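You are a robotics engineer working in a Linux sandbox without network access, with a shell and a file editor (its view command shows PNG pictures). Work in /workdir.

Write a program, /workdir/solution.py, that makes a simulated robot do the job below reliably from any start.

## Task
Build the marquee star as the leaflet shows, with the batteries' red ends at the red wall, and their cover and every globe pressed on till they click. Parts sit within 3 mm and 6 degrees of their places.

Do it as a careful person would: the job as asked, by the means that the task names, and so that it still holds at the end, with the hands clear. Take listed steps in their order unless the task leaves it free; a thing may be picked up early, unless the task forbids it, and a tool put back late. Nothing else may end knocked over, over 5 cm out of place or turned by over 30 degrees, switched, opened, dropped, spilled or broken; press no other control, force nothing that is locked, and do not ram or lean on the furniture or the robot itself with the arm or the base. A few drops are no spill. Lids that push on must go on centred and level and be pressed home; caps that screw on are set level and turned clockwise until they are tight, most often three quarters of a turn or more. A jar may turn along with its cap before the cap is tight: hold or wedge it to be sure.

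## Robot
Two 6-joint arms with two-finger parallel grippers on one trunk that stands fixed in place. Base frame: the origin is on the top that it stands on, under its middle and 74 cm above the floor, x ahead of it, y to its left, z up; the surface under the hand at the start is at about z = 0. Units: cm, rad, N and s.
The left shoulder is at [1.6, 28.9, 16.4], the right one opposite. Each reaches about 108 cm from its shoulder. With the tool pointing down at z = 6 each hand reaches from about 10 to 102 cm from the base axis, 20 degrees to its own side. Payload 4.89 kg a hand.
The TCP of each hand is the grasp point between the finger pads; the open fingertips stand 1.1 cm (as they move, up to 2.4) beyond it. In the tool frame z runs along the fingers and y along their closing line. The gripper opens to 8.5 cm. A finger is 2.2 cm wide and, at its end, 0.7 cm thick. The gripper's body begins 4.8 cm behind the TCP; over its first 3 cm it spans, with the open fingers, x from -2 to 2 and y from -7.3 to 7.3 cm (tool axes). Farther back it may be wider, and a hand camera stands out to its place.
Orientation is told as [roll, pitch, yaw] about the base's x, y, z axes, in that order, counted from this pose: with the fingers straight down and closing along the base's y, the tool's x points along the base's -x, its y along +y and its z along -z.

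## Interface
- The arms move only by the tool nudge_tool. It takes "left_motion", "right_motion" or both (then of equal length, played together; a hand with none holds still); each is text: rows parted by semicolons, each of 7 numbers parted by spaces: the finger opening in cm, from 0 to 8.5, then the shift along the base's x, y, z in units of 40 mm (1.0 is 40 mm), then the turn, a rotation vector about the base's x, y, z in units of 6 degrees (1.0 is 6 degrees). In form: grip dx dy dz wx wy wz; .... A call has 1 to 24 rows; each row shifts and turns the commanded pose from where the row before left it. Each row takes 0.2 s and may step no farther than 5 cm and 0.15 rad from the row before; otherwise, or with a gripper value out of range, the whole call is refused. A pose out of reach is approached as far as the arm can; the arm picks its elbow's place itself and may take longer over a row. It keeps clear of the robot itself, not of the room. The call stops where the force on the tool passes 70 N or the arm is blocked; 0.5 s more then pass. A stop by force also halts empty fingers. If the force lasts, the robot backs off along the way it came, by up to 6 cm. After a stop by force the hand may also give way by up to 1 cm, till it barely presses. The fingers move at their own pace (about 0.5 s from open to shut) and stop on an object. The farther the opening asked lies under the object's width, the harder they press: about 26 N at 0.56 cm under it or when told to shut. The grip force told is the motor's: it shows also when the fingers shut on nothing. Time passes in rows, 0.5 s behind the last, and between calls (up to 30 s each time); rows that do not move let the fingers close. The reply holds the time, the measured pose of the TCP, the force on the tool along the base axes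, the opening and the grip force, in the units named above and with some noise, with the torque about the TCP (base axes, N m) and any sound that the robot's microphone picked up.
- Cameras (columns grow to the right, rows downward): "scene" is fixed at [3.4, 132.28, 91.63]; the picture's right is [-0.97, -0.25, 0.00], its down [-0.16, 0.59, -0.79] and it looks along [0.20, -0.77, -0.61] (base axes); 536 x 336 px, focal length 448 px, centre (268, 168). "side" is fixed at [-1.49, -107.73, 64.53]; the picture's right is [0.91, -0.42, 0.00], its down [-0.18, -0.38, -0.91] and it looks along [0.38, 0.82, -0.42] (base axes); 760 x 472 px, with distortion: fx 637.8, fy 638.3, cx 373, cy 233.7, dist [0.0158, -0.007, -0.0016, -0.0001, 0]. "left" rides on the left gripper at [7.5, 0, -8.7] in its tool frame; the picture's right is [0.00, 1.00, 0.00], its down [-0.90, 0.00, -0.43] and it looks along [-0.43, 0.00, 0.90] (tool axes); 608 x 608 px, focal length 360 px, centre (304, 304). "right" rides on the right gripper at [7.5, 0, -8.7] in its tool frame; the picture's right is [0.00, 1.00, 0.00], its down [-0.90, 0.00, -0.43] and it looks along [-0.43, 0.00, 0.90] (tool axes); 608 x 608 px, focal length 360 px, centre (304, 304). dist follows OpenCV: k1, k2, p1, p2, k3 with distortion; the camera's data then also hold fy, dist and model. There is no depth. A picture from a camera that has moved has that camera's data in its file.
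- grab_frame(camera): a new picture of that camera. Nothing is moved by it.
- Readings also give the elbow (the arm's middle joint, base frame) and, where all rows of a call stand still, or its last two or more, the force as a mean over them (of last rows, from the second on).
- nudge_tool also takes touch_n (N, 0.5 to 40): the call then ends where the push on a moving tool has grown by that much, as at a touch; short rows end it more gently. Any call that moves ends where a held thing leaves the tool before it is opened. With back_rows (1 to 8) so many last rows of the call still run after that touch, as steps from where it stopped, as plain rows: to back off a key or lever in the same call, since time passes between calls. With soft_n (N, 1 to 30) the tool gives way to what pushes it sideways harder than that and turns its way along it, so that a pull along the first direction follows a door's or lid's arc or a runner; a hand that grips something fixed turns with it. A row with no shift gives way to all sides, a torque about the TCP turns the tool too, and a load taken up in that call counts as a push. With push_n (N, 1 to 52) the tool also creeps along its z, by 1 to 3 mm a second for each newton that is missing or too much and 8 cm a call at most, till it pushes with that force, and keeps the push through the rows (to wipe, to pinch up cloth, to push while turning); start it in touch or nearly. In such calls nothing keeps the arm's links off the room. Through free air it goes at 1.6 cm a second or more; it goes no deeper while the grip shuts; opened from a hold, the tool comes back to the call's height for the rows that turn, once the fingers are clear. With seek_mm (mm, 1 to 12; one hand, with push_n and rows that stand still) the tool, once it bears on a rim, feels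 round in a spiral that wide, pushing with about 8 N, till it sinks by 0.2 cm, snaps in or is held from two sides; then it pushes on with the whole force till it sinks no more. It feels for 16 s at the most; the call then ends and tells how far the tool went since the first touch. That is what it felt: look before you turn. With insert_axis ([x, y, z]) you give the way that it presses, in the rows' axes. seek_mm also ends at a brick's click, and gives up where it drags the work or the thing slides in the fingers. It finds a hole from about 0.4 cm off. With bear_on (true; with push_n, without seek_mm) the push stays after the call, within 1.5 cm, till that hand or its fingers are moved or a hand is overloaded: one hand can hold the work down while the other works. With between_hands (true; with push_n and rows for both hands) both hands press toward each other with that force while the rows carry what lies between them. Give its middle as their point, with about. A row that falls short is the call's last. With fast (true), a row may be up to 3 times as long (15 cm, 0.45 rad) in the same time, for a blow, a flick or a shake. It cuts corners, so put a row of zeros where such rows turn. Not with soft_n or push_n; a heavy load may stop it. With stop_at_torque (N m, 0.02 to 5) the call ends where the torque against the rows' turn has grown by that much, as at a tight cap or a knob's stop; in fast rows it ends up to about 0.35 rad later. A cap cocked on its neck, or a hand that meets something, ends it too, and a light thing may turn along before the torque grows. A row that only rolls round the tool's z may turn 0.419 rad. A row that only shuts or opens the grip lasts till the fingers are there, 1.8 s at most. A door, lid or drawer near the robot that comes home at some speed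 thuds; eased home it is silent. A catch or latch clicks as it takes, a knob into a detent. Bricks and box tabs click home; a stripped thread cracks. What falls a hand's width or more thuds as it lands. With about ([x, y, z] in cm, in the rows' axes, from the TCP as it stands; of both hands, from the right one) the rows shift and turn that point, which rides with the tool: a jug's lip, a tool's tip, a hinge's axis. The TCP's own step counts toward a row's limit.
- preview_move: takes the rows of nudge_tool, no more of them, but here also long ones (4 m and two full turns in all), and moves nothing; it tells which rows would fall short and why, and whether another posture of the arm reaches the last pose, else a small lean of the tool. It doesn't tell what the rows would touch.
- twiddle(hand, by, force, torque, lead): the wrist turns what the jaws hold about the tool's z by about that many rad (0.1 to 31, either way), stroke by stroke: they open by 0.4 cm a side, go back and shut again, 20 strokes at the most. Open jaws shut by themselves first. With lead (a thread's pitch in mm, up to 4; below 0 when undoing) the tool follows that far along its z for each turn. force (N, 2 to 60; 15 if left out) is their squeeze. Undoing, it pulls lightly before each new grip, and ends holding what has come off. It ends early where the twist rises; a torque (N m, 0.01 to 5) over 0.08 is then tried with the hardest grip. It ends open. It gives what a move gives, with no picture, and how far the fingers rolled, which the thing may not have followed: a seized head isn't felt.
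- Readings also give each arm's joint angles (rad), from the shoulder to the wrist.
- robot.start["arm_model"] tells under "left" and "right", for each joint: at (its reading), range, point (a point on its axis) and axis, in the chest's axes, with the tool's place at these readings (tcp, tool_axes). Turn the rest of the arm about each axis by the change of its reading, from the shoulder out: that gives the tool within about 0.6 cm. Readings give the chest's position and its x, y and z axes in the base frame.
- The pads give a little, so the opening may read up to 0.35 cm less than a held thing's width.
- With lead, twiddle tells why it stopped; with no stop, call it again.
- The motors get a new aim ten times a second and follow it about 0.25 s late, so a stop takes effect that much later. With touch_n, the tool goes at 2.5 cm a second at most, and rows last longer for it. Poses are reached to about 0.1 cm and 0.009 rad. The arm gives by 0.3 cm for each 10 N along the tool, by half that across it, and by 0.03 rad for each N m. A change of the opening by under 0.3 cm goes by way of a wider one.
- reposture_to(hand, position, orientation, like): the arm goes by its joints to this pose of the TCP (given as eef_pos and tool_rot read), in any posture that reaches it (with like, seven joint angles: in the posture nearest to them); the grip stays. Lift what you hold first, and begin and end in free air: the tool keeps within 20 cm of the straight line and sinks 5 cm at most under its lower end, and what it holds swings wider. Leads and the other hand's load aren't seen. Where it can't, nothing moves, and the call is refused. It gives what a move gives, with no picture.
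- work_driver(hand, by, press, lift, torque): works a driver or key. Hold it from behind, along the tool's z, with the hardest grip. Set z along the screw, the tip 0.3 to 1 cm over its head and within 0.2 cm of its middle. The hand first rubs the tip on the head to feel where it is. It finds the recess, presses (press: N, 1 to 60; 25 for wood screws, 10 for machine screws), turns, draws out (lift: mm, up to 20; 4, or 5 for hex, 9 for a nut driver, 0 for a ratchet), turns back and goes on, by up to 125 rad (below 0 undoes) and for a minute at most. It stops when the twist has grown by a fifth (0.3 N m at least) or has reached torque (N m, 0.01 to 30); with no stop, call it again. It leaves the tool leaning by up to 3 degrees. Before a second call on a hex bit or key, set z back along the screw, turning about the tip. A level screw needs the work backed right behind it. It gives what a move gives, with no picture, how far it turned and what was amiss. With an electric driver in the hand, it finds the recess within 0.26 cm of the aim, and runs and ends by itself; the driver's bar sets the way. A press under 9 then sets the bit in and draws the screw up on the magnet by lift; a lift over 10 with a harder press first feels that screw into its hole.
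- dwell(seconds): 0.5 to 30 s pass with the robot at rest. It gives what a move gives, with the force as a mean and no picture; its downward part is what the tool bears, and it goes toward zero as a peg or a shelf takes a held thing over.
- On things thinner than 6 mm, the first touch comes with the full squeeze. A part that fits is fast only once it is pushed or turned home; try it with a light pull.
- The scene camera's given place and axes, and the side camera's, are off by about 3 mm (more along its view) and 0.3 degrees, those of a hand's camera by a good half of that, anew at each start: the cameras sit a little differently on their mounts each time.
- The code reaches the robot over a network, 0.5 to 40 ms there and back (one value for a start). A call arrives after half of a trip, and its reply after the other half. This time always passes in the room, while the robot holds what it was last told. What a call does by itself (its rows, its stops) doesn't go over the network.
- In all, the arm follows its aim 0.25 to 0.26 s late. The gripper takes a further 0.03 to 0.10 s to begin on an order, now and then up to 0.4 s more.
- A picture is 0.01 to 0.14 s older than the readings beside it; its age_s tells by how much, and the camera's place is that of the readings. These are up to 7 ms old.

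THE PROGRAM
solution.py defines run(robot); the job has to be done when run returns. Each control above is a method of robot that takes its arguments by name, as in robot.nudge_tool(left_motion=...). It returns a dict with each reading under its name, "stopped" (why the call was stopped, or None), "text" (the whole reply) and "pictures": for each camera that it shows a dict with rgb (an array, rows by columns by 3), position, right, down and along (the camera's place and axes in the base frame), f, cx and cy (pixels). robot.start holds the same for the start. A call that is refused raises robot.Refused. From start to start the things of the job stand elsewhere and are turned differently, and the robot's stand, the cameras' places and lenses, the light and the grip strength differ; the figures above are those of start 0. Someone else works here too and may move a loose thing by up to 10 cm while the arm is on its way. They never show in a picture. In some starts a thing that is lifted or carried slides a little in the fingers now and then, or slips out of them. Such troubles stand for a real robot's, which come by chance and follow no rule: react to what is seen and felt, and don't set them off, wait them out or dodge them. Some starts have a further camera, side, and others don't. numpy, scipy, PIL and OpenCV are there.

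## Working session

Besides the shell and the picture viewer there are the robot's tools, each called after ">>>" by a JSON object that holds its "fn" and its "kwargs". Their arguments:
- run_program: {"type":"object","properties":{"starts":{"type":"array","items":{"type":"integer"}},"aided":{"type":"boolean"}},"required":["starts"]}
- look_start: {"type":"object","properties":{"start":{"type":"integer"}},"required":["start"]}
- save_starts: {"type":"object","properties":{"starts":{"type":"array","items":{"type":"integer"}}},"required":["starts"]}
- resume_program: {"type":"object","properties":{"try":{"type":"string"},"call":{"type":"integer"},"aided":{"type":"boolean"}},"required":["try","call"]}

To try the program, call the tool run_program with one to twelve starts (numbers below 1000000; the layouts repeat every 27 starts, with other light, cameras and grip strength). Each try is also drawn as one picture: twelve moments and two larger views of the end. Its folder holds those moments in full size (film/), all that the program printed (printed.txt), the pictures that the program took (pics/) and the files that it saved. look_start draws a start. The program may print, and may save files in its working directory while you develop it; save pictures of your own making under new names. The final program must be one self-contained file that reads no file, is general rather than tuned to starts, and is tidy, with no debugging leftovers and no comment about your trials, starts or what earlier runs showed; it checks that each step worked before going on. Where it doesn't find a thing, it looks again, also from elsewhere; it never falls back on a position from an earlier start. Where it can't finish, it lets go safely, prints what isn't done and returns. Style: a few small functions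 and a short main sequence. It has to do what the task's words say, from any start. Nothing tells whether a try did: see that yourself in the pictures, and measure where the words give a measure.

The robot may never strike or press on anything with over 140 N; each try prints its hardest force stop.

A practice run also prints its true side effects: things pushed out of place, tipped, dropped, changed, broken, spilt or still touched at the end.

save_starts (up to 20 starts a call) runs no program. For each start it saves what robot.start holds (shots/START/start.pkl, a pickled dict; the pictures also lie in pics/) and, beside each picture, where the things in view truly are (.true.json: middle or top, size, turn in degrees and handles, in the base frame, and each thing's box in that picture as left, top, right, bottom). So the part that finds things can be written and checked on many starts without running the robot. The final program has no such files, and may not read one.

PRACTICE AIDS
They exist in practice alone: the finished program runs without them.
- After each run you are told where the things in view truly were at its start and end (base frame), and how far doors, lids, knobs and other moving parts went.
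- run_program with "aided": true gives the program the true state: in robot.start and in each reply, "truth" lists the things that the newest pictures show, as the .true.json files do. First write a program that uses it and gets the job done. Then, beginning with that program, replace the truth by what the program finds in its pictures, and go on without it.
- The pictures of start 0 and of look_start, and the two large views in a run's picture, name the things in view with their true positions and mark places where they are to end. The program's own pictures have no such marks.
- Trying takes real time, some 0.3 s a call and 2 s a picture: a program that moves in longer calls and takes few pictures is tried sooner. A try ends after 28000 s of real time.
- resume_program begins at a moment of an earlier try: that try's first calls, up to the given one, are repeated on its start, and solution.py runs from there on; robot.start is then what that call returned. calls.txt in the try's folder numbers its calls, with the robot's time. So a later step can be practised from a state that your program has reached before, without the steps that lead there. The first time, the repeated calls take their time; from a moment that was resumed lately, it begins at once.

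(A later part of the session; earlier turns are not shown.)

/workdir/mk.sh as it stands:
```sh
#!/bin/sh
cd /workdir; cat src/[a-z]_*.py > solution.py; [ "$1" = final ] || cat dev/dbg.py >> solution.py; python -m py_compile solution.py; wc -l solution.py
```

>>> {"fn": "run_program", "kwargs": {"starts": [189015,216010,243004,297016,324019,351005,378008,432024,459026,486011,513006,567014]}}

```text
start 189015: the program ran to its end; ended at 902 s after 623 calls; force stops 0; side effects: none; picture: runs/046_start189015/film.png
truly, at the start (base frame, cm): marquee star middle [28.8, 20.4, 2.4], turned -91.0 degrees; star face middle [26.9, 53.6, 0.9], turned 176.0 degrees; green battery middle [10.4, 6.9, 0.7], turned 65.0 degrees; green battery middle [18.3, -30.6, 0.7], turned 24.0 degrees; battery cover middle [14.1, -19.8, 0.5], turned -70.0 degrees; pink globe middle [27.8, -2.1, 2.2], turned -90.0 degrees; white globe middle [24.0, -6.6, 1.2], turned -83.0 degrees; pink globe middle [27.8, -16.5, 2.2], turned -90.0 degrees; white globe middle [24.4, -11.9, 1.6], turned -100.0 degrees; pink globe middle [44.2, -3.1, 1.6], turned 88.0 degrees; white globe middle [30.6, -24.4, 1.6], turned -2.0 degrees; pink globe middle [50.8, -6.6, 1.6], turned 153.0 degrees; white globe middle [42.3, -8.6, 1.6], turned -11.0 degrees; pink globe middle [41.6, -24.6, 1.6], turned 111.0 degrees; white globe middle [33.3, -11.7, 2.2], turned -90.0 degrees; star leaflet middle [58.8, 29.6, 13.3], turned -80.0 degrees
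truly, at the end (base frame, cm): marquee star middle [28.7, 20.4, 2.4], turned -91.0 degrees; star face middle [26.1, 19.6, 4.5], turned 125.0 degrees; green battery middle [25.9, 20.4, 1.7], turned -91.0 degrees; green battery middle [28.6, 20.4, 1.7], turned -91.0 degrees; battery cover middle [27.2, 20.4, 3.0], turned -90.0 degrees; pink globe middle [37.5, 20.3, 5.6], turned -76.0 degrees; white globe middle [31.4, 17.3, 5.6], turned 22.0 degrees; pink globe middle [19.0, 26.5, 5.6], turned -46.0 degrees; white globe middle [25.7, 25.3, 5.6], turned -73.0 degrees; pink globe middle [30.5, 30.1, 5.6], turned 116.0 degrees; white globe middle [25.6, 15.4, 5.6], turned 44.0 degrees; pink globe middle [18.8, 14.4, 5.6], turned -177.0 degrees; white globe middle [22.0, 20.4, 5.6], turned 16.0 degrees; pink globe middle [30.3, 10.5, 5.6], turned 169.0 degrees; white globe middle [31.5, 23.4, 5.6], turned -60.0 degrees
The star is built.

start 216010: the program ran to its end; ended at 1041 s after 832 calls; force stops 0; side effects: none; picture: runs/046_start216010/film.png
truly, at the start (base frame, cm): marquee star middle [31.3, -5.1, 2.4], turned -94.0 degrees; star face middle [35.2, 29.4, 0.9], turned 15.0 degrees; green battery middle [15.3, -49.1, 0.7], turned -122.0 degrees; green battery middle [4.0, -27.0, 0.7], turned -16.0 degrees; battery cover middle [21.9, -39.5, 0.5], turned -180.0 degrees; pink globe middle [29.7, -23.8, 1.2], turned -148.0 degrees; white globe middle [32.8, -31.9, 2.2], turned -90.0 degrees; pink globe middle [32.8, -41.5, 2.2], turned -90.0 degrees; white globe middle [28.2, -41.4, 1.6], turned -126.0 degrees; pink globe middle [45.5, -26.8, 1.6], turned 157.0 degrees; white globe middle [34.4, -51.5, 1.2], turned -42.0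 degrees; pink globe middle [38.3, -31.9, 2.2], turned -90.0 degrees; white globe middle [54.1, -45.1, 1.6], turned -14.0 degrees; pink globe middle [26.4, -47.2, 1.6], turned 164.0 degrees; white globe middle [42.7, -39.3, 1.6], turned 135.0 degrees; star leaflet middle [63.8, -16.7, 13.3], turned -106.0 degrees
truly, at the end (base frame, cm): marquee star middle [31.3, -5.0, 2.4], turned -94.0 degrees; star face middle [31.2, -5.0, 4.5], turned -94.0 degrees; green battery middle [31.2, -5.0, 1.7], turned -93.0 degrees; battery cover middle [29.9, -4.9, 3.0], turned -94.0 degrees; pink globe middle [32.4, -14.9, 5.6], turned 73.0 degrees; white globe middle [28.6, 0.1, 5.6], turned -49.0 degrees; pink globe middle [33.6, 4.7, 5.6], turned -19.0 degrees; white globe middle [27.9, -9.7, 5.6], turned -68.0 degrees; pink globe middle [21.9, 1.7, 5.6], turned -145.0 degrees; white globe middle [33.9, -8.2, 5.6], turned -11.0 degrees; pink globe middle [40.1, -5.5, 5.6], turned -64.0 degrees; white globe middle [24.7, -4.6, 5.6], turned 42.0 degrees; pink globe middle [21.2, -10.4, 5.6], turned -86.0 degrees; white globe middle [34.2, -2.1, 5.6], turned -168.0 degrees; globe holder middle [35.6, -36.7, 0.6], turned -90.0 degrees
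The star is built.

start 243004: the program ran to its end; ended at 1057 s after 563 calls; force stops 0; side effects: none; picture: runs/046_start243004/film.png
truly, at the start (base frame, cm): marquee star middle [37.1, 6.3, 2.4], turned -91.0 degrees; star face middle [33.1, 39.5, 0.9], turned 90.0 degrees; green battery middle [7.7, -11.2, 0.7], turned -6.0 degrees; green battery middle [15.6, -32.2, 0.7], turned -21.0 degrees; battery cover middle [23.8, -27.8, 0.5], turned -76.0 degrees; pink globe middle [32.1, -14.7, 2.2], turned -90.0 degrees; white globe middle [32.0, -19.5, 2.2], turned -90.0 degrees; pink globe middle [32.0, -29.1, 2.2], turned -90.0 degrees; white globe middle [32.0, -24.3, 2.2], turned -90.0 degrees; pink globe middle [37.6, -14.8, 2.2], turned -90.0 degrees; white globe middle [29.3, -40.2, 1.6], turned -23.0 degrees; pink globe middle [53.9, -11.7, 1.6], turned 166.0 degrees; white globe middle [52.5, -20.8, 1.6], turned 78.0 degrees; pink globe middle [50.2, -41.1, 1.6], turned 169.0 degrees; white globe middle [58.4, -21.7, 1.6], turned -14.0 degrees; star leaflet middle [68.7, 8.3, 13.3], turned -90.0 degrees
truly, at the end (base frame, cm): marquee star middle [36.7, 6.4, 2.4], turned -91.0 degrees; star face middle [33.1, 39.5, 0.9], turned 90.0 degrees; green battery middle [33.8, 6.4, 1.7], turned -90.0 degrees; green battery middle [36.6, 6.4, 1.7], turned -91.0 degrees; battery cover middle [22.3, -22.1, 1.0], turned 144.0 degrees; pink globe middle [32.1, -14.7, 2.2], turned -90.0 degrees; white globe middle [32.0, -19.5, 2.2], turned -90.0 degrees; pink globe middle [32.0, -29.1, 2.2], turned -90.0 degrees; white globe middle [32.3, -24.9, 2.4], turned -86.0 degrees; pink globe middle [37.6, -14.8, 2.2], turned -90.0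 degrees; white globe middle [29.3, -40.2, 1.6], turned -23.0 degrees; pink globe middle [53.9, -11.7, 1.6], turned 166.0 degrees; white globe middle [52.5, -20.8, 1.6], turned 78.0 degrees; pink globe middle [50.2, -41.1, 1.6], turned 169.0 degrees; white globe middle [58.4, -21.7, 1.6], turned -14.0 degrees; globe holder middle [34.8, -24.3, 0.6], turned -90.0 degrees
Fitting a cover: the cover left the fingers.
Fitting a cover: the cover left the fingers.
Fitting a cover: there is no way to grip a cover.
Fitting a cover: there is no way to grip a cover.
Fitting a cover: there is no way to grip a cover.
Fitting a cover: there is no way to grip a cover.
Fitting a cover: there is no way to grip a cover.
Fitting a cover: there is no way to grip a cover.
Not fitted: cover, face, white globe, white globe, white globe, white globe, white globe, pink globe, pink globe, pink globe, pink globe, pink globe.

start 297016: the program ran to its end; ended at 956 s after 787 calls; force stops 0; side effects: none; picture: runs/046_start297016/film.png
truly, at the start (base frame, cm): marquee star middle [34.2, 3.2, 2.4], turned -88.0 degrees; star face middle [31.2, 45.0, 0.9], turned -102.0 degrees; green battery middle [41.7, -22.3, 0.7], turned -157.0 degrees; green battery middle [12.0, 12.5, 0.7], turned 141.0 degrees; battery cover middle [0.9, -24.2, 0.5], turned 31.0 degrees; pink globe middle [28.8, -18.2, 2.2], turned -92.0 degrees; white globe middle [6.4, -12.9, 1.6], turned 99.0 degrees; pink globe middle [14.7, -33.8, 1.6], turned -161.0 degrees; white globe middle [9.1, -19.9, 1.6], turned -6.0 degrees; pink globe middle [34.3, -18.5, 2.2], turned -92.0 degrees; white globe middle [21.2, -41.6, 1.6], turned 38.0 degrees; pink globe middle [34.1, -23.3, 2.2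], turned -92.0 degrees; white globe middle [33.8, -32.8, 2.2], turned -92.0 degrees; pink globe middle [31.0, -42.7, 1.2], turned -170.0 degrees; white globe middle [33.9, -28.1, 2.2], turned -92.0 degrees; star leaflet middle [62.1, 6.1, 13.3], turned -90.0 degrees
truly, at the end (base frame, cm): marquee star middle [34.1, 3.1, 2.4], turned -88.0 degrees; star face middle [31.5, 2.2, 4.5], turned 128.0 degrees; green battery middle [31.2, 2.9, 1.7], turned -88.0 degrees; green battery middle [34.0, 3.1, 1.7], turned -88.0 degrees; battery cover middle [32.6, 3.0, 3.0], turned 93.0 degrees; pink globe middle [42.9, 3.4, 5.6], turned -73.0 degrees; white globe middle [30.8, 7.9, 5.6], turned 90.0 degrees; pink globe middle [24.5, -3.4, 5.6], turned -141.0 degrees; white globe middle [31.2, -2.0, 5.6], turned 5.0 degrees; pink globe middle [35.4, 12.9, 5.6], turned -89.0 degrees; white globe middle [36.9, 0.1, 5.6], turned 76.0 degrees; pink globe middle [24.0, 8.7, 5.6], turned -44.0 degrees; white globe middle [27.4, 2.8, 5.6], turned -29.0 degrees; pink globe middle [36.2, -6.7, 5.6], turned -70.0 degrees; white globe middle [36.7, 6.2, 5.6], turned -89.0 degrees; globe holder middle [31.2, -27.9, 0.6], turned -92.0 degrees
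The star is built.

start 324019: the program ran to its end; ended at 855 s after 594 calls; force stops 0; side effects: none; picture: runs/046_start324019/film.png
truly, at the start (base frame, cm): marquee star middle [22.1, 11.5, 2.4], turned 0.0 degrees; star face middle [44.3, 48.4, 0.9], turned -171.0 degrees; green battery middle [39.9, 9.7, 0.7], turned 105.0 degrees; green battery middle [30.3, -38.0, 0.7], turned 90.0 degrees; battery cover middle [16.8, -28.5, 0.5], turned 109.0 degrees; pink globe middle [40.7, 0.2, 1.6], turned 11.0 degrees; white globe middle [32.8, -16.9, 2.2], turned -90.0 degrees; pink globe middle [32.8, -26.5, 2.2], turned -90.0 degrees; white globe middle [14.5, -17.2, 1.6], turned 32.0 degrees; pink globe middle [45.1, -6.7, 1.6], turned -77.0 degrees; white globe middle [26.8, -26.7, 1.6], turned 57.0 degrees; pink globe middle [43.6, -21.2, 1.6], turned 3.0 degrees; white globe middle [38.3, -26.5, 2.2], turned -90.0 degrees; pink globe middle [50.5, -31.2, 1.6], turned -2.0 degrees; white globe middle [38.3, -21.7, 2.2], turned -90.0 degrees; star leaflet middle [61.2, -2.1, 13.3], turned -99.0 degrees
truly, at the end (base frame, cm): marquee star middle [22.0, 11.1, 2.4], turned 0.0 degrees; star face middle [20.7, 10.0, 4.5], turned 72.0 degrees; green battery middle [22.0, 8.2, 1.7], turned 1.0 degrees; green battery middle [22.0, 10.9, 1.7], turned 1.0 degrees; battery cover middle [22.0, 9.6, 3.0], turned 0.0 degrees; pink globe middle [22.0, 19.9, 5.6], turned 43.0 degrees; white globe middle [22.0, 4.4, 5.6], turned -45.0 degrees; pink globe middle [28.1, 1.3, 5.6], turned -45.0 degrees; white globe middle [17.1, 8.0, 5.6], turned 47.0 degrees; pink globe middle [12.2, 12.7, 5.6], turned -30.0 degrees; white globe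 middle [25.1, 13.8, 5.6], turned 115.0 degrees; pink globe middle [16.0, 1.2, 5.6], turned 47.0 degrees; white globe middle [18.9, 13.8, 5.6], turned -73.0 degrees; pink globe middle [31.8, 12.8, 5.6], turned 43.0 degrees; white globe middle [27.0, 8.0, 5.6], turned -45.0 degrees
The star is built.

start 351005: the program ran to its end; ended at 929 s after 658 calls; force stops 0; side effects: none; picture: runs/046_start351005/film.png
truly, at the start (base frame, cm): marquee star middle [39.6, 4.7, 2.4], turned -88.0 degrees; star face middle [29.0, 38.4, 0.9], turned -101.0 degrees; green battery middle [6.9, -7.2, 0.7], turned -9.0 degrees; green battery middle [20.8, 12.9, 0.7], turned -72.0 degrees; battery cover middle [12.6, -27.0, 0.5], turned 65.0 degrees; pink globe middle [16.8, -11.4, 1.6], turned 158.0 degrees; white globe middle [32.8, -21.9, 2.2], turned -90.0 degrees; pink globe middle [29.7, -34.1, 1.6], turned 116.0 degrees; white globe middle [32.8, -26.7, 2.2], turned -90.0 degrees; pink globe middle [50.9, -14.2, 1.6], turned 16.0 degrees; white globe middle [24.9, -39.1, 1.6], turned -35.0 degrees; pink globe middle [44.4, -15.3, 1.6], turned 132.0 degrees; white globe middle [58.4, -29.3, 1.6], turned -14.0 degrees; pink globe middle [39.3, -45.6, 1.6], turned -21.0 degrees; white globe middle [44.1, -26.6, 1.6], turned -101.0 degrees; star leaflet middle [66.1, -0.4, 13.3], turned -89.0 degrees
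truly, at the end (base frame, cm): marquee star middle [39.2, 4.6, 2.4], turned -89.0 degrees; star face middle [38.2, 3.3, 4.5], turned -161.0 degrees; green battery middle [36.3, 4.5, 1.7], turned -89.0 degrees; pink globe middle [29.3, 10.5, 5.6], turned 156.0 degrees; white globe middle [36.0, 9.5, 5.6], turned -89.0 degrees; pink globe middle [29.4, -1.6, 5.6], turned -179.0 degrees; white globe middle [32.5, 4.5, 5.6], turned -44.0 degrees; pink globe middle [48.0, 4.7, 5.6], turned 31.0 degrees; white globe middle [41.9, 1.6, 5.6], turned -14.0 degrees; pink globe middle [40.7, 14.4, 5.6], turned 160.0 degrees; white globe middle [36.1, -0.4, 5.6], turned 17.0 degrees; pink globe middle [41.0, -5.2, 5.6], turned 42.0 degrees; white globe middle [41.8, 7.7, 5.6], turned -59.0 degrees; globe holder middle [35.6, -26.7, 0.6], turned -90.0 degrees
The star is built.

start 378008: the program ran to its end; ended at 2201 s after 1289 calls; force stops 0; side effects: none; picture: runs/046_start378008/film.png
truly, at the start (base frame, cm): marquee star middle [32.4, 21.3, 2.4], turned -94.0 degrees; star face middle [30.8, 60.5, 0.9], turned -59.0 degrees; green battery middle [8.0, 13.9, 0.7], turned 109.0 degrees; green battery middle [6.5, -12.8, 0.7], turned -119.0 degrees; battery cover middle [12.1, -21.1, 0.5], turned -3.0 degrees; pink globe middle [27.8, -2.1, 2.2], turned -90.0 degrees; white globe middle [27.8, -6.9, 2.2], turned -90.0 degrees; pink globe middle [27.8, -16.5, 2.2], turned -90.0 degrees; white globe middle [27.8, -11.7, 2.2], turned -90.0 degrees; pink globe middle [40.2, -3.2, 1.6], turned 18.0 degrees; white globe middle [32.1, -32.1, 1.6], turned -79.0 degrees; pink globe middle [33.3, -6.9, 2.2], turned -90.0 degrees; white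 globe middle [33.3, -16.5, 2.2], turned -90.0 degrees; pink globe middle [47.0, -15.9, 1.6], turned -33.0 degrees; white globe middle [47.9, -8.6, 1.6], turned 156.0 degrees; star leaflet middle [60.8, 22.8, 13.3], turned -91.0 degrees
truly, at the end (base frame, cm): marquee star middle [32.3, 21.3, 2.4], turned -94.0 degrees; star face middle [32.1, 21.2, 4.5], turned -94.0 degrees; green battery middle [29.5, 21.4, 1.7], turned -93.0 degrees; green battery middle [32.2, 21.3, 1.7], turned -94.0 degrees; battery cover middle [30.8, 21.4, 3.0], turned -94.0 degrees; pink globe middle [41.1, 20.6, 5.6], turned -79.0 degrees; white globe middle [29.6, 26.4, 5.6], turned -79.0 degrees; pink globe middle [34.7, 30.9, 5.6], turned -64.0 degrees; white globe middle [25.7, 21.7, 5.6], turned -79.0 degrees; pink globe middle [22.1, 15.9, 5.6], turned 2.0 degrees; white globe middle [35.2, 24.1, 5.6], turned -9.0 degrees; pink globe middle [33.3, 11.4, 5.6], turned -107.0 degrees; white globe middle [28.9, 16.5, 5.6], turned -49.0 degrees; pink globe middle [22.9, 28.0, 5.6], turned 27.0 degrees; white globe middle [34.8, 18.0, 5.6], turned -177.0 degrees
Fitting a cover: the cover left the fingers.
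Fitting a cover: the cover left the fingers.
Fitting a cover: the cover left the fingers.
Fitting a cover: the cover left the fingers.
Fitting a cover: the cover left the fingers.
Fitting a pink globe: the fingers missed the pink globe.
Fitting a pink globe: the pink globe does not go home.
The star is built.

start 432024: the program ran to its end; ended at 1071 s after 803 calls; force stops 0; side effects: none; picture: runs/046_start432024/film.png
truly, at the start (base frame, cm): marquee star middle [35.6, 22.2, 2.4], turned -88.0 degrees; star face middle [44.3, 57.4, 0.9], turned 0.0 degrees; green battery middle [16.7, 12.5, 0.7], turned 24.0 degrees; green battery middle [56.0, 5.0, 0.7], turned -92.0 degrees; battery cover middle [12.6, -10.4, 0.5], turned -48.0 degrees; pink globe middle [31.5, 3.2, 1.6], turned 84.0 degrees; white globe middle [24.7, -13.4, 1.2], turned 58.0 degrees; pink globe middle [32.8, -16.5, 2.2], turned -90.0 degrees; white globe middle [32.8, -11.7, 2.2], turned -90.0 degrees; pink globe middle [47.8, 1.2, 1.6], turned 115.0 degrees; white globe middle [20.6, -25.5, 1.6], turned 143.0 degrees; pink globe middle [44.9, -11.7, 1.6], turned 97.0 degrees; white globe middle [50.5, -17.0, 1.6], turned 14.0 degrees; pink globe middle [28.5, -29.5, 1.6], turned 180.0 degrees; white globe middle [38.3, -11.7, 2.2], turned -90.0 degrees; star leaflet middle [68.9, 15.9, 13.3], turned -89.0 degrees
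truly, at the end (base frame, cm): marquee star middle [35.3, 22.2, 2.4], turned -88.0 degrees; star face middle [34.2, 23.4, 4.5], turned -16.0 degrees; green battery middle [35.2, 22.2, 1.7], turned -88.0 degrees; pink globe middle [25.3, 27.9, 5.6], turned 105.0 degrees; white globe middle [32.4, 17.2, 5.6], turned 51.0 degrees; pink globe middle [25.7, 15.8, 5.6], turned -57.0 degrees; white globe middle [28.7, 22.0, 5.6], turned -73.0 degrees; pink globe middle [44.2, 22.5, 5.6], turned 129.0 degrees; white globe middle [38.2, 19.2, 5.6], turned -15.0 degrees; pink globe middle [36.7, 32.1, 5.6], turned 143.0 degrees; white globe middle [38.0, 25.3, 5.6], turned 46.0 degrees; pink globe middle [37.4, 12.5, 5.6], turned -132.0 degrees; white globe middle [32.1, 27.0, 5.6], turned -58.0 degrees
Fitting a white globe: the fingers missed the white globe.
The star is built.

start 459026: the program ran to its end; ended at 850 s after 584 calls; force stops 0; side effects: none; picture: runs/046_start459026/film.png
truly, at the start (base frame, cm): marquee star middle [24.7, 16.7, 2.4], turned -89.0 degrees; star face middle [32.7, 50.7, 0.9], turned -7.0 degrees; green battery middle [41.5, -33.5, 0.7], turned -87.0 degrees; green battery middle [19.5, -14.0, 0.7], turned -54.0 degrees; battery cover middle [13.0, -3.7, 0.5], turned -62.0 degrees; pink globe middle [40.8, -7.8, 2.2], turned -84.0 degrees; white globe middle [41.4, -12.6, 2.2], turned -84.0 degrees; pink globe middle [16.4, -19.3, 1.6], turned 71.0 degrees; white globe middle [41.9, -17.3, 2.2], turned -84.0 degrees; pink globe middle [43.6, -2.7, 1.2], turned 64.0 degrees; white globe middle [42.9, -26.9, 2.2], turned -84.0 degrees; pink globe middle [46.8, -12.0, 2.2], turned -84.0 degrees; white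 globe middle [47.8, -21.5, 2.2], turned -84.0 degrees; pink globe middle [48.3, -26.3, 2.2], turned -84.0 degrees; white globe middle [47.3, -16.7, 2.2], turned -84.0 degrees; star leaflet middle [67.3, 4.4, 13.3], turned -93.0 degrees
truly, at the end (base frame, cm): marquee star middle [24.3, 16.5, 2.4], turned -89.0 degrees; star face middle [23.2, 17.9, 4.5], turned -17.0 degrees; green battery middle [24.2, 16.5, 1.7], turned -90.0 degrees; green battery middle [21.5, 16.5, 1.7], turned -89.0 degrees; pink globe middle [33.1, 16.6, 5.6], turned -53.0 degrees; white globe middle [21.2, 21.4, 5.6], turned -82.0 degrees; pink globe middle [25.9, 26.3, 5.6], turned 104.0 degrees; white globe middle [17.6, 16.5, 5.6], turned -39.0 degrees; pink globe middle [26.1, 6.8, 5.6], turned 100.0 degrees; white globe middle [27.0, 19.6, 5.6], turned -22.0 degrees; pink globe middle [14.4, 22.5, 5.6], turned -27.0 degrees; white globe middle [21.3, 11.6, 5.6], turned -83.0 degrees; pink globe middle [14.6, 10.4, 5.6], turned -22.0 degrees; white globe middle [27.1, 13.5, 5.6], turned -82.0 degrees
The star is built.

start 486011: the program ran to its end; ended at 1065 s after 735 calls; force stops 0; side effects: none; picture: runs/046_start486011/film.png
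truly, at the start (base frame, cm): marquee star middle [32.7, 22.7, 2.4], turned -97.0 degrees; star face middle [38.5, 58.0, 0.9], turned -70.0 degrees; green battery middle [8.2, 14.8, 0.7], turned -61.0 degrees; green battery middle [41.8, -25.2, 0.7], turned 56.0 degrees; battery cover middle [18.7, -12.0, 0.5], turned 30.0 degrees; pink globe middle [27.8, -2.1, 2.2], turned -90.0 degrees; white globe middle [27.8, -6.9, 2.2], turned -90.0 degrees; pink globe middle [27.8, -16.5, 2.2], turned -90.0 degrees; white globe middle [27.8, -11.7, 2.2], turned -90.0 degrees; pink globe middle [39.1, 0.9, 1.6], turned -52.0 degrees; white globe middle [17.1, -25.2, 1.6], turned 5.0 degrees; pink globe middle [45.8, -4.9, 1.6], turned 87.0 degrees; white globe middle [33.3, -16.5, 2.2], turned -90.0 degrees; pink globe middle [42.9, -11.2, 1.6], turned 0.0 degrees; white globe middle [48.3, -12.8, 1.6], turned 14.0 degrees; star leaflet middle [62.6, 13.9, 13.3], turned -92.0 degrees
truly, at the end (base frame, cm): marquee star middle [32.4, 22.7, 2.4], turned -97.0 degrees; star face middle [32.4, 22.7, 4.5], turned -97.0 degrees; green battery middle [32.3, 22.7, 1.7], turned -97.0 degrees; battery cover middle [31.0, 22.9, 3.0], turned 83.0 degrees; pink globe middle [41.2, 21.6, 5.6], turned -81.0 degrees; white globe middle [30.0, 28.0, 5.6], turned -67.0 degrees; pink globe middle [23.5, 29.9, 5.6], turned -52.0 degrees; white globe middle [25.8, 23.5, 5.6], turned -67.0 degrees; pink globe middle [35.3, 32.2, 5.6], turned -46.0 degrees; white globe middle [34.8, 19.3, 5.6], turned 37.0 degrees; pink globe middle [32.9, 12.8, 5.6], turned 108.0 degrees; white globe middle [35.5, 25.4, 5.6], turned -52.0 degrees; pink globe middle [21.9, 17.9, 5.6], turned 38.0 degrees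; white globe middle [28.7, 18.2, 5.6], turned 52.0 degrees
Fitting a battery: the battery does not go home.
The star is built.

start 513006: the program ran to its end; ended at 873 s after 698 calls; force stops 0; side effects: none; picture: runs/046_start513006/film.png
truly, at the start (base frame, cm): marquee star middle [25.0, 14.4, 2.4], turned -89.0 degrees; star face middle [35.7, 49.9, 0.9], turned 22.0 degrees; green battery middle [10.0, -28.0, 0.7], turned 19.0 degrees; green battery middle [42.0, -15.3, 0.7], turned 108.0 degrees; battery cover middle [0.9, -15.4, 0.5], turned 26.0 degrees; pink globe middle [27.9, -7.1, 2.2], turned -90.0 degrees; white globe middle [27.9, -11.9, 2.2], turned -90.0 degrees; pink globe middle [27.9, -21.5, 2.2], turned -90.0 degrees; white globe middle [17.8, -17.3, 1.6], turned 72.0 degrees; pink globe middle [41.8, -6.3, 1.6], turned 169.0 degrees; white globe middle [19.0, -27.7, 1.6], turned -117.0 degrees; pink globe middle [33.4, -11.9, 2.2], turned -90.0 degrees; white globe middle [33.4, -21.5, 2.2], turned -90.0 degrees; pink globe middle [26.7, -31.5, 1.6], turned 102.0 degrees; white globe middle [33.4, -16.7, 2.2], turned -90.0 degrees; star leaflet middle [58.6, 5.9, 13.3], turned -84.0 degrees
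truly, at the end (base frame, cm): marquee star middle [24.8, 14.4, 2.4], turned -89.0 degrees; star face middle [23.7, 15.7, 4.5], turned -17.0 degrees; green battery middle [21.9, 14.3, 1.7], turned -89.0 degrees; pink globe middle [33.6, 14.6, 5.6], turned -89.0 degrees; white globe middle [21.8, 9.3, 5.6], turned -74.0 degrees; pink globe middle [15.1, 8.1, 5.6], turned -44.0 degrees; white globe middle [21.6, 19.2, 5.6], turned 104.0 degrees; pink globe middle [26.3, 24.2, 5.6], turned -161.0 degrees; white globe middle [27.6, 11.4, 5.6], turned -88.0 degrees; pink globe middle [14.8, 20.2, 5.6], turned -44.0 degrees; white globe middle [27.5, 17.5, 5.6], turned -73.0 degrees; pink globe middle [26.7, 4.6, 5.6], turned 161.0 degrees; white globe middle [18.1, 14.2, 5.6], turned -74.0 degrees
The star is built.

start 567014: the program ran to its end; ended at 792 s after 558 calls; force stops 0; side effects: none; picture: runs/046_start567014/film.png
truly, at the start (base frame, cm): marquee star middle [27.7, 14.1, 2.4], turned -89.0 degrees; star face middle [50.9, 48.2, 0.9], turned 97.0 degrees; green battery middle [11.6, -8.2, 0.7], turned 113.0 degrees; green battery middle [16.9, -27.3, 0.7], turned -120.0 degrees; battery cover middle [13.2, -16.6, 0.5], turned 78.0 degrees; pink globe middle [33.0, -7.8, 2.2], turned -90.0 degrees; white globe middle [24.4, -14.0, 1.6], turned 53.0 degrees; pink globe middle [33.1, -22.2, 2.2], turned -90.0 degrees; white globe middle [33.0, -17.4, 2.2], turned -90.0 degrees; pink globe middle [48.1, 0.0, 1.6], turned 28.0 degrees; white globe middle [30.3, -36.0, 1.6], turned -180.0 degrees; pink globe middle [38.5, -12.6, 2.2], turned -90.0 degrees; white globe middle [38.6, -22.2, 2.2], turned -90.0 degrees;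 pink globe middle [38.6, -35.7, 1.6], turned -95.0 degrees; white globe middle [38.5, -17.4, 2.2], turned -90.0 degrees; star leaflet middle [65.0, 5.1, 13.3], turned -87.0 degrees
truly, at the end (base frame, cm): marquee star middle [27.4, 14.2, 2.4], turned -89.0 degrees; star face middle [24.8, 15.0, 4.5], turned 55.0 degrees; green battery middle [27.3, 14.2, 1.7], turned -89.0 degrees; battery cover middle [25.9, 14.2, 3.0], turned 91.0 degrees; pink globe middle [36.2, 14.4, 5.6], turned -74.0 degrees; white globe middle [20.7, 14.1, 5.6], turned 83.0 degrees; pink globe middle [17.7, 8.0, 5.6], turned -44.0 degrees; white globe middle [24.3, 19.1, 5.6], turned -74.0 degrees; pink globe middle [17.5, 20.1, 5.6], turned 59.0 degrees; white globe middle [30.1, 17.3, 5.6], turned -104.0 degrees; pink globe middle [29.0, 24.0, 5.6], turned -59.0 degrees; white globe middle [30.2, 11.2, 5.6], turned -59.0 degrees; pink globe middle [29.3, 4.5, 5.6], turned -31.0 degrees; white globe middle [24.4, 9.2, 5.6], turned -74.0 degrees
The star is built.
```

```bash
cd /workdir && ./mk.sh final; python dev/t_moved.py runs/046_*; grep -E "TROUBLE|SAID|SHORT" runs/046_*/trace.txt | cut -c10-170
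```

```text
1314 solution.py
046_start216010 layout 10 [ 2.44  9.46 22.17]
046_start324019 layout 19 [ 0.06  5.85 30.29]
046_start459026 layout 26 [ 0.05  9.21 17.42]
12 runs
start243004/trace.txt: 173  235 TROUBLE the cover left the fingers
start243004/trace.txt: 250  376 TROUBLE the cover left the fingers
start243004/trace.txt: 301  463 TROUBLE there is no way to grip a cover  2: the arm would meet the robot's body; shor  10: the arm would meet the robot's body; s
start243004/trace.txt: 353  573 TROUBLE there is no way to grip a cover  2: the arm would meet the robot's body; shor  10: the arm would meet the robot's body; s
start243004/trace.txt: 405  687 TROUBLE there is no way to grip a cover  2: the arm would meet the robot's body; shor  10: the arm would meet the robot's body; s
start243004/trace.txt: 457  798 TROUBLE there is no way to grip a cover  2: the arm would meet the robot's body; shor  10: the arm would meet the robot's body; s
start243004/trace.txt: 509  907 TROUBLE there is no way to grip a cover  2: the arm would meet the robot's body; shor  10: the arm would meet the robot's body; s
start243004/trace.txt: 561 1022 TROUBLE there is no way to grip a cover  2: the arm would meet the robot's body; shor  10: the arm would meet the robot's body; s
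start297016/trace.txt:   1    3    SAID head pan, tilt: [0.04, 1.194]
start351005/trace.txt: 289  439    SAID the left tool went since the first touch: [0.01, 0.14, -0.36]
start378008/trace.txt: 158  239 TROUBLE the cover left the fingers
start378008/trace.txt: 231  406 TROUBLE the cover left the fingers
start378008/trace.txt: 326  611 TROUBLE the cover left the fingers
start378008/trace.txt: 418  806 TROUBLE the cover left the fingers
start378008/trace.txt: 485  952 TROUBLE the cover left the fingers
start378008/trace.txt: 984 1728 TROUBLE the fingers missed the pink globe
start378008/trace.txt:1161 1970 TROUBLE the pink globe does not go home
start432024/trace.txt: 453  554 TROUBLE the fingers missed the white globe
start486011/trace.txt: 153  209 TROUBLE the battery does not go home
```

```bash
cd /workdir && ls runs | tail -15 && wc -l solution.py src/* && grep -nE "TROUBLE|SAID|loose|choose" runs/046_start243004/trace.txt | head -80
```

```text
045_start270015
045_start413
045_start429
046_start189015
046_start216010
046_start243004
046_start297016
046_start324019
046_start351005
046_start378008
046_start432024
046_start459026
046_start486011
046_start513006
046_start567014
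  1314 solution.py
   185 src/a_head.py
   182 src/b_arm.py
   221 src/c_vision.py
   220 src/d_find.py
   293 src/e_bench.py
   213 src/f_steps.py
  2628 total
4:  42   62   loose batte [ 15.4 -32.1   0.7 -21.    0. ] 0.94; batte [  7.6 -11.1   0.7  -6.4   0. ] 0.96; cover [ 23.8 -27.7   0.4 104.2   0. ] 1.00; face [34.7 39.6  0.3 36.   0. ] 1.00; pink  [ 32.  -29.2   2.2   0.    0. ] 1.00; pink  [ 32.  -14.6   2.4   0.    0. ] 1.00; pink  [ 53.8 -11.6   2.    0.    0. ] 1.00; pink  [ 50.2 -41.    2.    0.    0. ] 1.00; pink  [ 37.5 -14.7   2.5   0.    0. ] 1.00; white [ 58.3 -21.6   2.2   0.    0. ] 0.90; white [ 52.4 -20.7   2.2   0.    0. ] 1.00; white [ 29.3 -40.1   2.2   0.    0. ] 1.00; white [ 32.  -24.3   2.6   0.    0. ] 1.00; white [ 32.  -19.5   2.7   0.    0. ] 1.00
5:  43   62   choose grip a battery cost 0.88 [  7.58 -11.08   2.57  -6.4    0.     0.  ] clear 5.06 [  7.58 -11.08   0.72  -6.4    0.  ] q0.96 ready
6:  47   80   choose grip a battery cost 0.58 [  7.64 -11.13   2.57  -6.09   0.     0.  ] clear 5.11 [  7.64 -11.13   0.73  -6.09   0.  ] q0.85 ready
17:  91  128   choose grip a battery cost 4.88 [ 15.61 -31.65   2.55  69.03  27.     0.  ] clear 2.28 [ 15.44 -32.08   0.73 -20.97   0.  ] q0.94 RELAY lean [27.  0.] w4.90 rest 0.7
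18: 103  136   choose grip a battery cost 4.14 [ 15.69 -31.66   2.55  68.74  27.     0.  ] clear 2.25 [ 15.52 -32.09   0.73 -21.26   0.  ] q0.93 RELAY lean [27.  0.] w4.90 rest 0.7
22: 110  148   choose put the battery down cost 0.80 [ 40.41 -44.23   2.55 -30.    27.     0.  ] clear 3.26 [ 40.   -44.     0.72 240.     0.  ] q1.00 RELAY lean [27.  0.] w4.90 rest 0.7
25: 117  164   choose grip a battery cost 0.21 [ 40.   -44.     2.57  60.     0.     0.  ] clear 4.55 [ 40.   -44.     0.72 240.     0.  ] q1.00 ready
26: 120  169   choose grip a battery cost 0.35 [ 39.91 -43.82   2.57  60.35   0.     0.  ] clear 4.57 [  39.91  -43.82    0.73 -119.65    0.  ] q0.93 ready
37: 160  216   choose grip a cover cost 3.63 [ 23.69 -27.3    3.06 104.16  15.     0.  ] clear 3.15 [ 23.78 -27.66   0.36 104.16   0.  ] q1.00 RELAY lean [15.  0.] w1.17 rest 0.3
38: 167  221   choose grip a cover cost 2.96 [ 23.62 -27.34   3.05 104.09  15.     0.  ] clear 3.10 [ 23.72 -27.7    0.34 104.09   0.  ] q1.00 RELAY lean [15.  0.] w1.17 rest 0.3
43: 173  235 TROUBLE the cover left the fingers
46: 225  326   loose cover [ 23.2 -26.5   0.3 103.5   0. ] 0.96; face [34.5 39.7  0.2 35.9  0. ] 1.00; pink  [ 53.8 -11.6   2.1   0.    0. ] 1.00; pink  [ 32.  -29.    2.3   0.    0. ] 1.00; pink  [ 32.  -14.7   2.6   0.    0. ] 1.00; pink  [ 37.5 -14.7   2.6   0.    0. ] 1.00; pink  [ 50.2 -41.    2.1   0.    0. ] 1.00; white [ 58.3 -21.6   2.2   0.    0. ] 1.00; white [ 32.  -24.3   2.5   0.    0. ] 1.00; white [ 29.2 -40.1   2.1   0.    0. ] 1.00; white [ 32.  -19.5   2.6   0.    0. ] 1.00; white [ 52.4 -20.7   2.2   0.    0. ] 1.00
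47: 232  326   choose grip a cover cost 4.38 [ 23.55 -26.38   2.92  13.49  15.     0.  ] clear 1.54 [ 23.21 -26.47   0.31 103.49   0.  ] q0.96 RELAY lean [15.  0.] w3.40 rest 0.3
48: 242  361   choose grip a cover cost 3.63 [ 23.6  -26.41   2.92  13.55  15.     0.  ] clear 1.56 [ 23.26 -26.5    0.31 103.55   0.  ] q1.00 RELAY lean [15.  0.] w3.40 rest 0.3
52: 249  375   choose put the cover down cost 0.66 [ 58.35 -32.96   2.91   6.    15.     0.  ] clear 4.65 [ 58.  -33.    0.3  96.    0. ] q1.00 RELAY lean [15.  0.] w3.40 rest 0.3
54: 250  376 TROUBLE the cover left the fingers
57: 301  463   loose face [34.6 39.5  0.3 36.   0. ] 1.00; pink  [ 53.8 -11.6   2.1   0.    0. ] 1.00; pink  [ 50.2 -41.1   1.9   0.    0. ] 1.00; pink  [ 37.5 -14.7   2.6   0.    0. ] 1.00; pink  [ 31.9 -29.1   2.6   0.    0. ] 1.00; pink  [ 32.  -14.7   2.6   0.    0. ] 1.00; white [ 58.2 -21.7   2.2   0.    0. ] 0.89; white [ 52.3 -20.8   2.3   0.    0. ] 1.00; white [ 29.2 -40.1   2.1   0.    0. ] 1.00; white [ 32.3 -25.    2.8   0.    0. ] 1.00; white [ 32.  -19.5   2.6   0.    0. ] 1.00
58: 301  463 TROUBLE there is no way to grip a cover  2: the arm would meet the robot's body; shor  10: the arm would meet the robot's body; sho
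61: 353  573   loose face [34.6 39.6  0.3 36.   0. ] 1.00; pink  [ 32.  -29.1   2.4   0.    0. ] 1.00; pink  [ 53.8 -11.6   2.1   0.    0. ] 1.00; pink  [ 32.  -14.7   2.6   0.    0. ] 1.00; pink  [ 50.2 -41.    2.1   0.    0. ] 1.00; pink  [ 37.5 -14.7   2.6   0.    0. ] 1.00; white [ 58.3 -21.6   2.1   0.    0. ] 0.91; white [ 52.3 -20.7   2.2   0.    0. ] 1.00; white [ 29.2 -40.1   2.2   0.    0. ] 1.00; white [ 32.3 -25.    2.8   0.    0. ] 1.00; white [ 31.9 -19.5   2.6   0.    0. ] 1.00
62: 353  573 TROUBLE there is no way to grip a cover  2: the arm would meet the robot's body; shor  10: the arm would meet the robot's body; sho
65: 405  687   loose face [34.5 39.7  0.2 35.9  0. ] 1.00; pink  [ 32.  -14.6   2.4   0.    0. ] 1.00; pink  [ 31.9 -29.1   2.2   0.    0. ] 1.00; pink  [ 53.8 -11.6   2.    0.    0. ] 1.00; pink  [ 37.5 -14.7   2.6   0.    0. ] 1.00; pink  [ 50.1 -41.1   2.1   0.    0. ] 1.00; white [ 29.3 -40.1   2.2   0.    0. ] 1.00; white [ 58.3 -21.6   2.    0.    0. ] 1.00; white [ 32.  -19.4   2.5   0.    0. ] 1.00; white [ 32.3 -24.9   2.9   0.    0. ] 1.00; white [ 52.4 -20.7   2.2   0.    0. ] 1.00
66: 405  687 TROUBLE there is no way to grip a cover  2: the arm would meet the robot's body; shor  10: the arm would meet the robot's body; sho
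69: 457  798   loose face [34.6 39.5  0.3 35.9  0. ] 1.00; pink  [ 53.8 -11.6   2.2   0.    0. ] 1.00; pink  [ 31.9 -29.    2.4   0.    0. ] 1.00; pink  [ 50.2 -41.1   2.    0.    0. ] 1.00; pink  [ 32.  -14.7   2.5   0.    0. ] 1.00; pink  [ 37.5 -14.7   2.6   0.    0. ] 1.00; white [ 58.3 -21.7   2.2   0.    0. ] 0.89; white [ 32.3 -25.    2.8   0.    0. ] 1.00; white [ 52.4 -20.8   2.3   0.    0. ] 1.00; white [ 29.2 -40.1   2.2   0.    0. ] 1.00; white [ 32.  -19.5   2.6   0.    0. ] 1.00
70: 457  798 TROUBLE there is no way to grip a cover  2: the arm would meet the robot's body; shor  10: the arm would meet the robot's body; sho
73: 509  907   loose face [34.6 39.5  0.3 36.   0. ] 1.00; pink  [ 32.  -29.2   2.4   0.    0. ] 1.00; pink  [ 53.8 -11.6   2.    0.    0. ] 1.00; pink  [ 50.2 -41.    2.1   0.    0. ] 1.00; pink  [ 32.  -14.7   2.6   0.    0. ] 1.00; pink  [ 37.5 -14.7   2.6   0.    0. ] 1.00; white [ 58.2 -21.6   2.2   0.    0. ] 0.91; white [ 29.3 -40.1   2.2   0.    0. ] 1.00; white [ 32.3 -25.    2.7   0.    0. ] 0.99; white [ 52.4 -20.7   2.2   0.    0. ] 1.00; white [ 32.  -19.5   2.6   0.    0. ] 1.00
74: 509  907 TROUBLE there is no way to grip a cover  2: the arm would meet the robot's body; shor  10: the arm would meet the robot's body; sho
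77: 561 1022   loose face [34.5 39.7  0.2 35.9  0. ] 1.00; pink  [ 32.  -14.6   2.4   0.    0. ] 1.00; pink  [ 32.  -29.1   2.3   0.    0. ] 1.00; pink  [ 53.8 -11.6   2.1   0.    0. ] 1.00; pink  [ 37.5 -14.7   2.7   0.    0. ] 1.00; pink  [ 50.2 -41.    2.1   0.    0. ] 1.00; white [ 29.3 -40.1   2.3   0.    0. ] 1.00; white [ 58.3 -21.6   2.2   0.    0. ] 1.00; white [ 32.  -19.4   2.6   0.    0. ] 1.00; white [ 32.3 -24.9   2.9   0.    0. ] 1.00; white [ 52.4 -20.7   2.3   0.    0. ] 1.00
78: 561 1022 TROUBLE there is no way to grip a cover  2: the arm would meet the robot's body; shor  10: the arm would meet the robot's body; sho
```

```bash
cd /workdir && ls runs/046_start243004 runs/046_start243004/film && cat runs/046_start243004/printed.txt | tail -30 && cat dev/rv.py && cat dev/picof.py && cat dev/sub.py && cat mk.sh
```

```text
runs/046_start243004:
calls.txt
film
film.png
free_1.png
free_2.png
free_3.png
free_4.png
free_5.png
free_6.png
free_7.png
free_8.png
held_055.pkl
held_128.pkl
pics
printed.txt
solution.py
trace.txt

runs/046_start243004/film:
00_0s.png
01_46s.png
02_78s.png
03_120s.png
04_175s.png
05_221s.png
06_309s.png
07_394s.png
08_601s.png
09_843s.png
10_937s.png
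11_1057s.png
Fitting a cover: the cover left the fingers.
Fitting a cover: the cover left the fingers.
Fitting a cover: there is no way to grip a cover.
Fitting a cover: there is no way to grip a cover.
Fitting a cover: there is no way to grip a cover.
Fitting a cover: there is no way to grip a cover.
Fitting a cover: there is no way to grip a cover.
Fitting a cover: there is no way to grip a cover.
Not fitted: cover, face, white globe, white globe, white globe, white globe, white globe, pink globe, pink globe, pink globe, pink globe, pink globe.
# views from run folders
import glob, json, re, sys, os
exec(''.join(open(f).read() for f in sorted(glob.glob('/workdir/src/[a-z]_*.py'))))
np.set_printoptions(suppress=True, precision=2, linewidth=200)
def pic(f):
    p = json.load(open(f[:-4] + '.json')); p['rgb'] = cv2.imread(f)[:, :, ::-1]; return p
def mount_of(d):
    for l in open(d + '/trace.txt'):
        m = re.search(r'rim [5-9]\d* .*q\S+ \[(.*)\]', l) or re.search(r'rim 1\d .*q\S+ \[(.*)\]', l)
        if m: return np.array(m.group(1).split(), float) / [1, 1, 1, 57, 57, 57]
    return np.zeros(6)
def surveys(d):
    """lists of picture files: 3-4 left ones at survey height, then the right ones at that height"""
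    out, cur = [], None
    for f in sorted(glob.glob(d + '/pics/*_left.png') + glob.glob(d + '/pics/*_right.png'), key=lambda f: int(os.path.basename(f).split('_')[0])):
        if '/000_' in f: continue
        high = json.load(open(f[:-4] + '.json'))['position'][2] > 33
        if high and 'left' in os.path.basename(f) and (cur is None or 'right' in os.path.basename(cur[-1])): cur = []; out.append(cur)
        if high and cur is not None: cur.append(f)
        if not high: cur = None
    return out
def views_of(files, d=None, opening=8.5):
    cams = {'left': Camera(), 'right': Camera()}
    if d: cams['right'].mount = mount_of(d)
    return [View(pic(f), cams['left' if f.endswith('left.png') else 'right'], opening) for f in files]
import sys, glob, os
d=sys.argv[1]
grabs=[int(l.split()[0]) for l in open(d+'/calls.txt') if 'grab_frame' in l]
pics=sorted([f for f in glob.glob(d+'/pics/*.png') if not os.path.basename(f).startswith('000_') and ('left' in os.path.basename(f) or 'right' in os.path.basename(f))], key=lambda f:int(os.path.basename(f).split('_')[0]))
for c in sys.argv[2:]:
    c=int(c); print(pics[max(i for i,g in enumerate(grabs) if g<=c)], end=' ')
def sub(f, a, b):
    s = open(f).read(); assert s.count(a) == 1, (f, a, s.count(a)); open(f, 'w').write(s.replace(a, b))
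def between(f, a, b, new):
    s = open(f).read(); i = s.index(a); j = s.index(b, i) if b else len(s); open(f, 'w').write(s[:i] + new + s[j:])
A, B, C, D, E_, F = ['/workdir/src/' + n + '.py' for n in ('a_head', 'b_arm', 'c_vision', 'd_find', 'e_bench', 'f_steps')]
G = '/workdir/dev/dbg.py'
#!/bin/sh
cd /workdir; cat src/[a-z]_*.py > solution.py; [ "$1" = final ] || cat dev/dbg.py >> solution.py; python -m py_compile solution.py; wc -l solution.py
```

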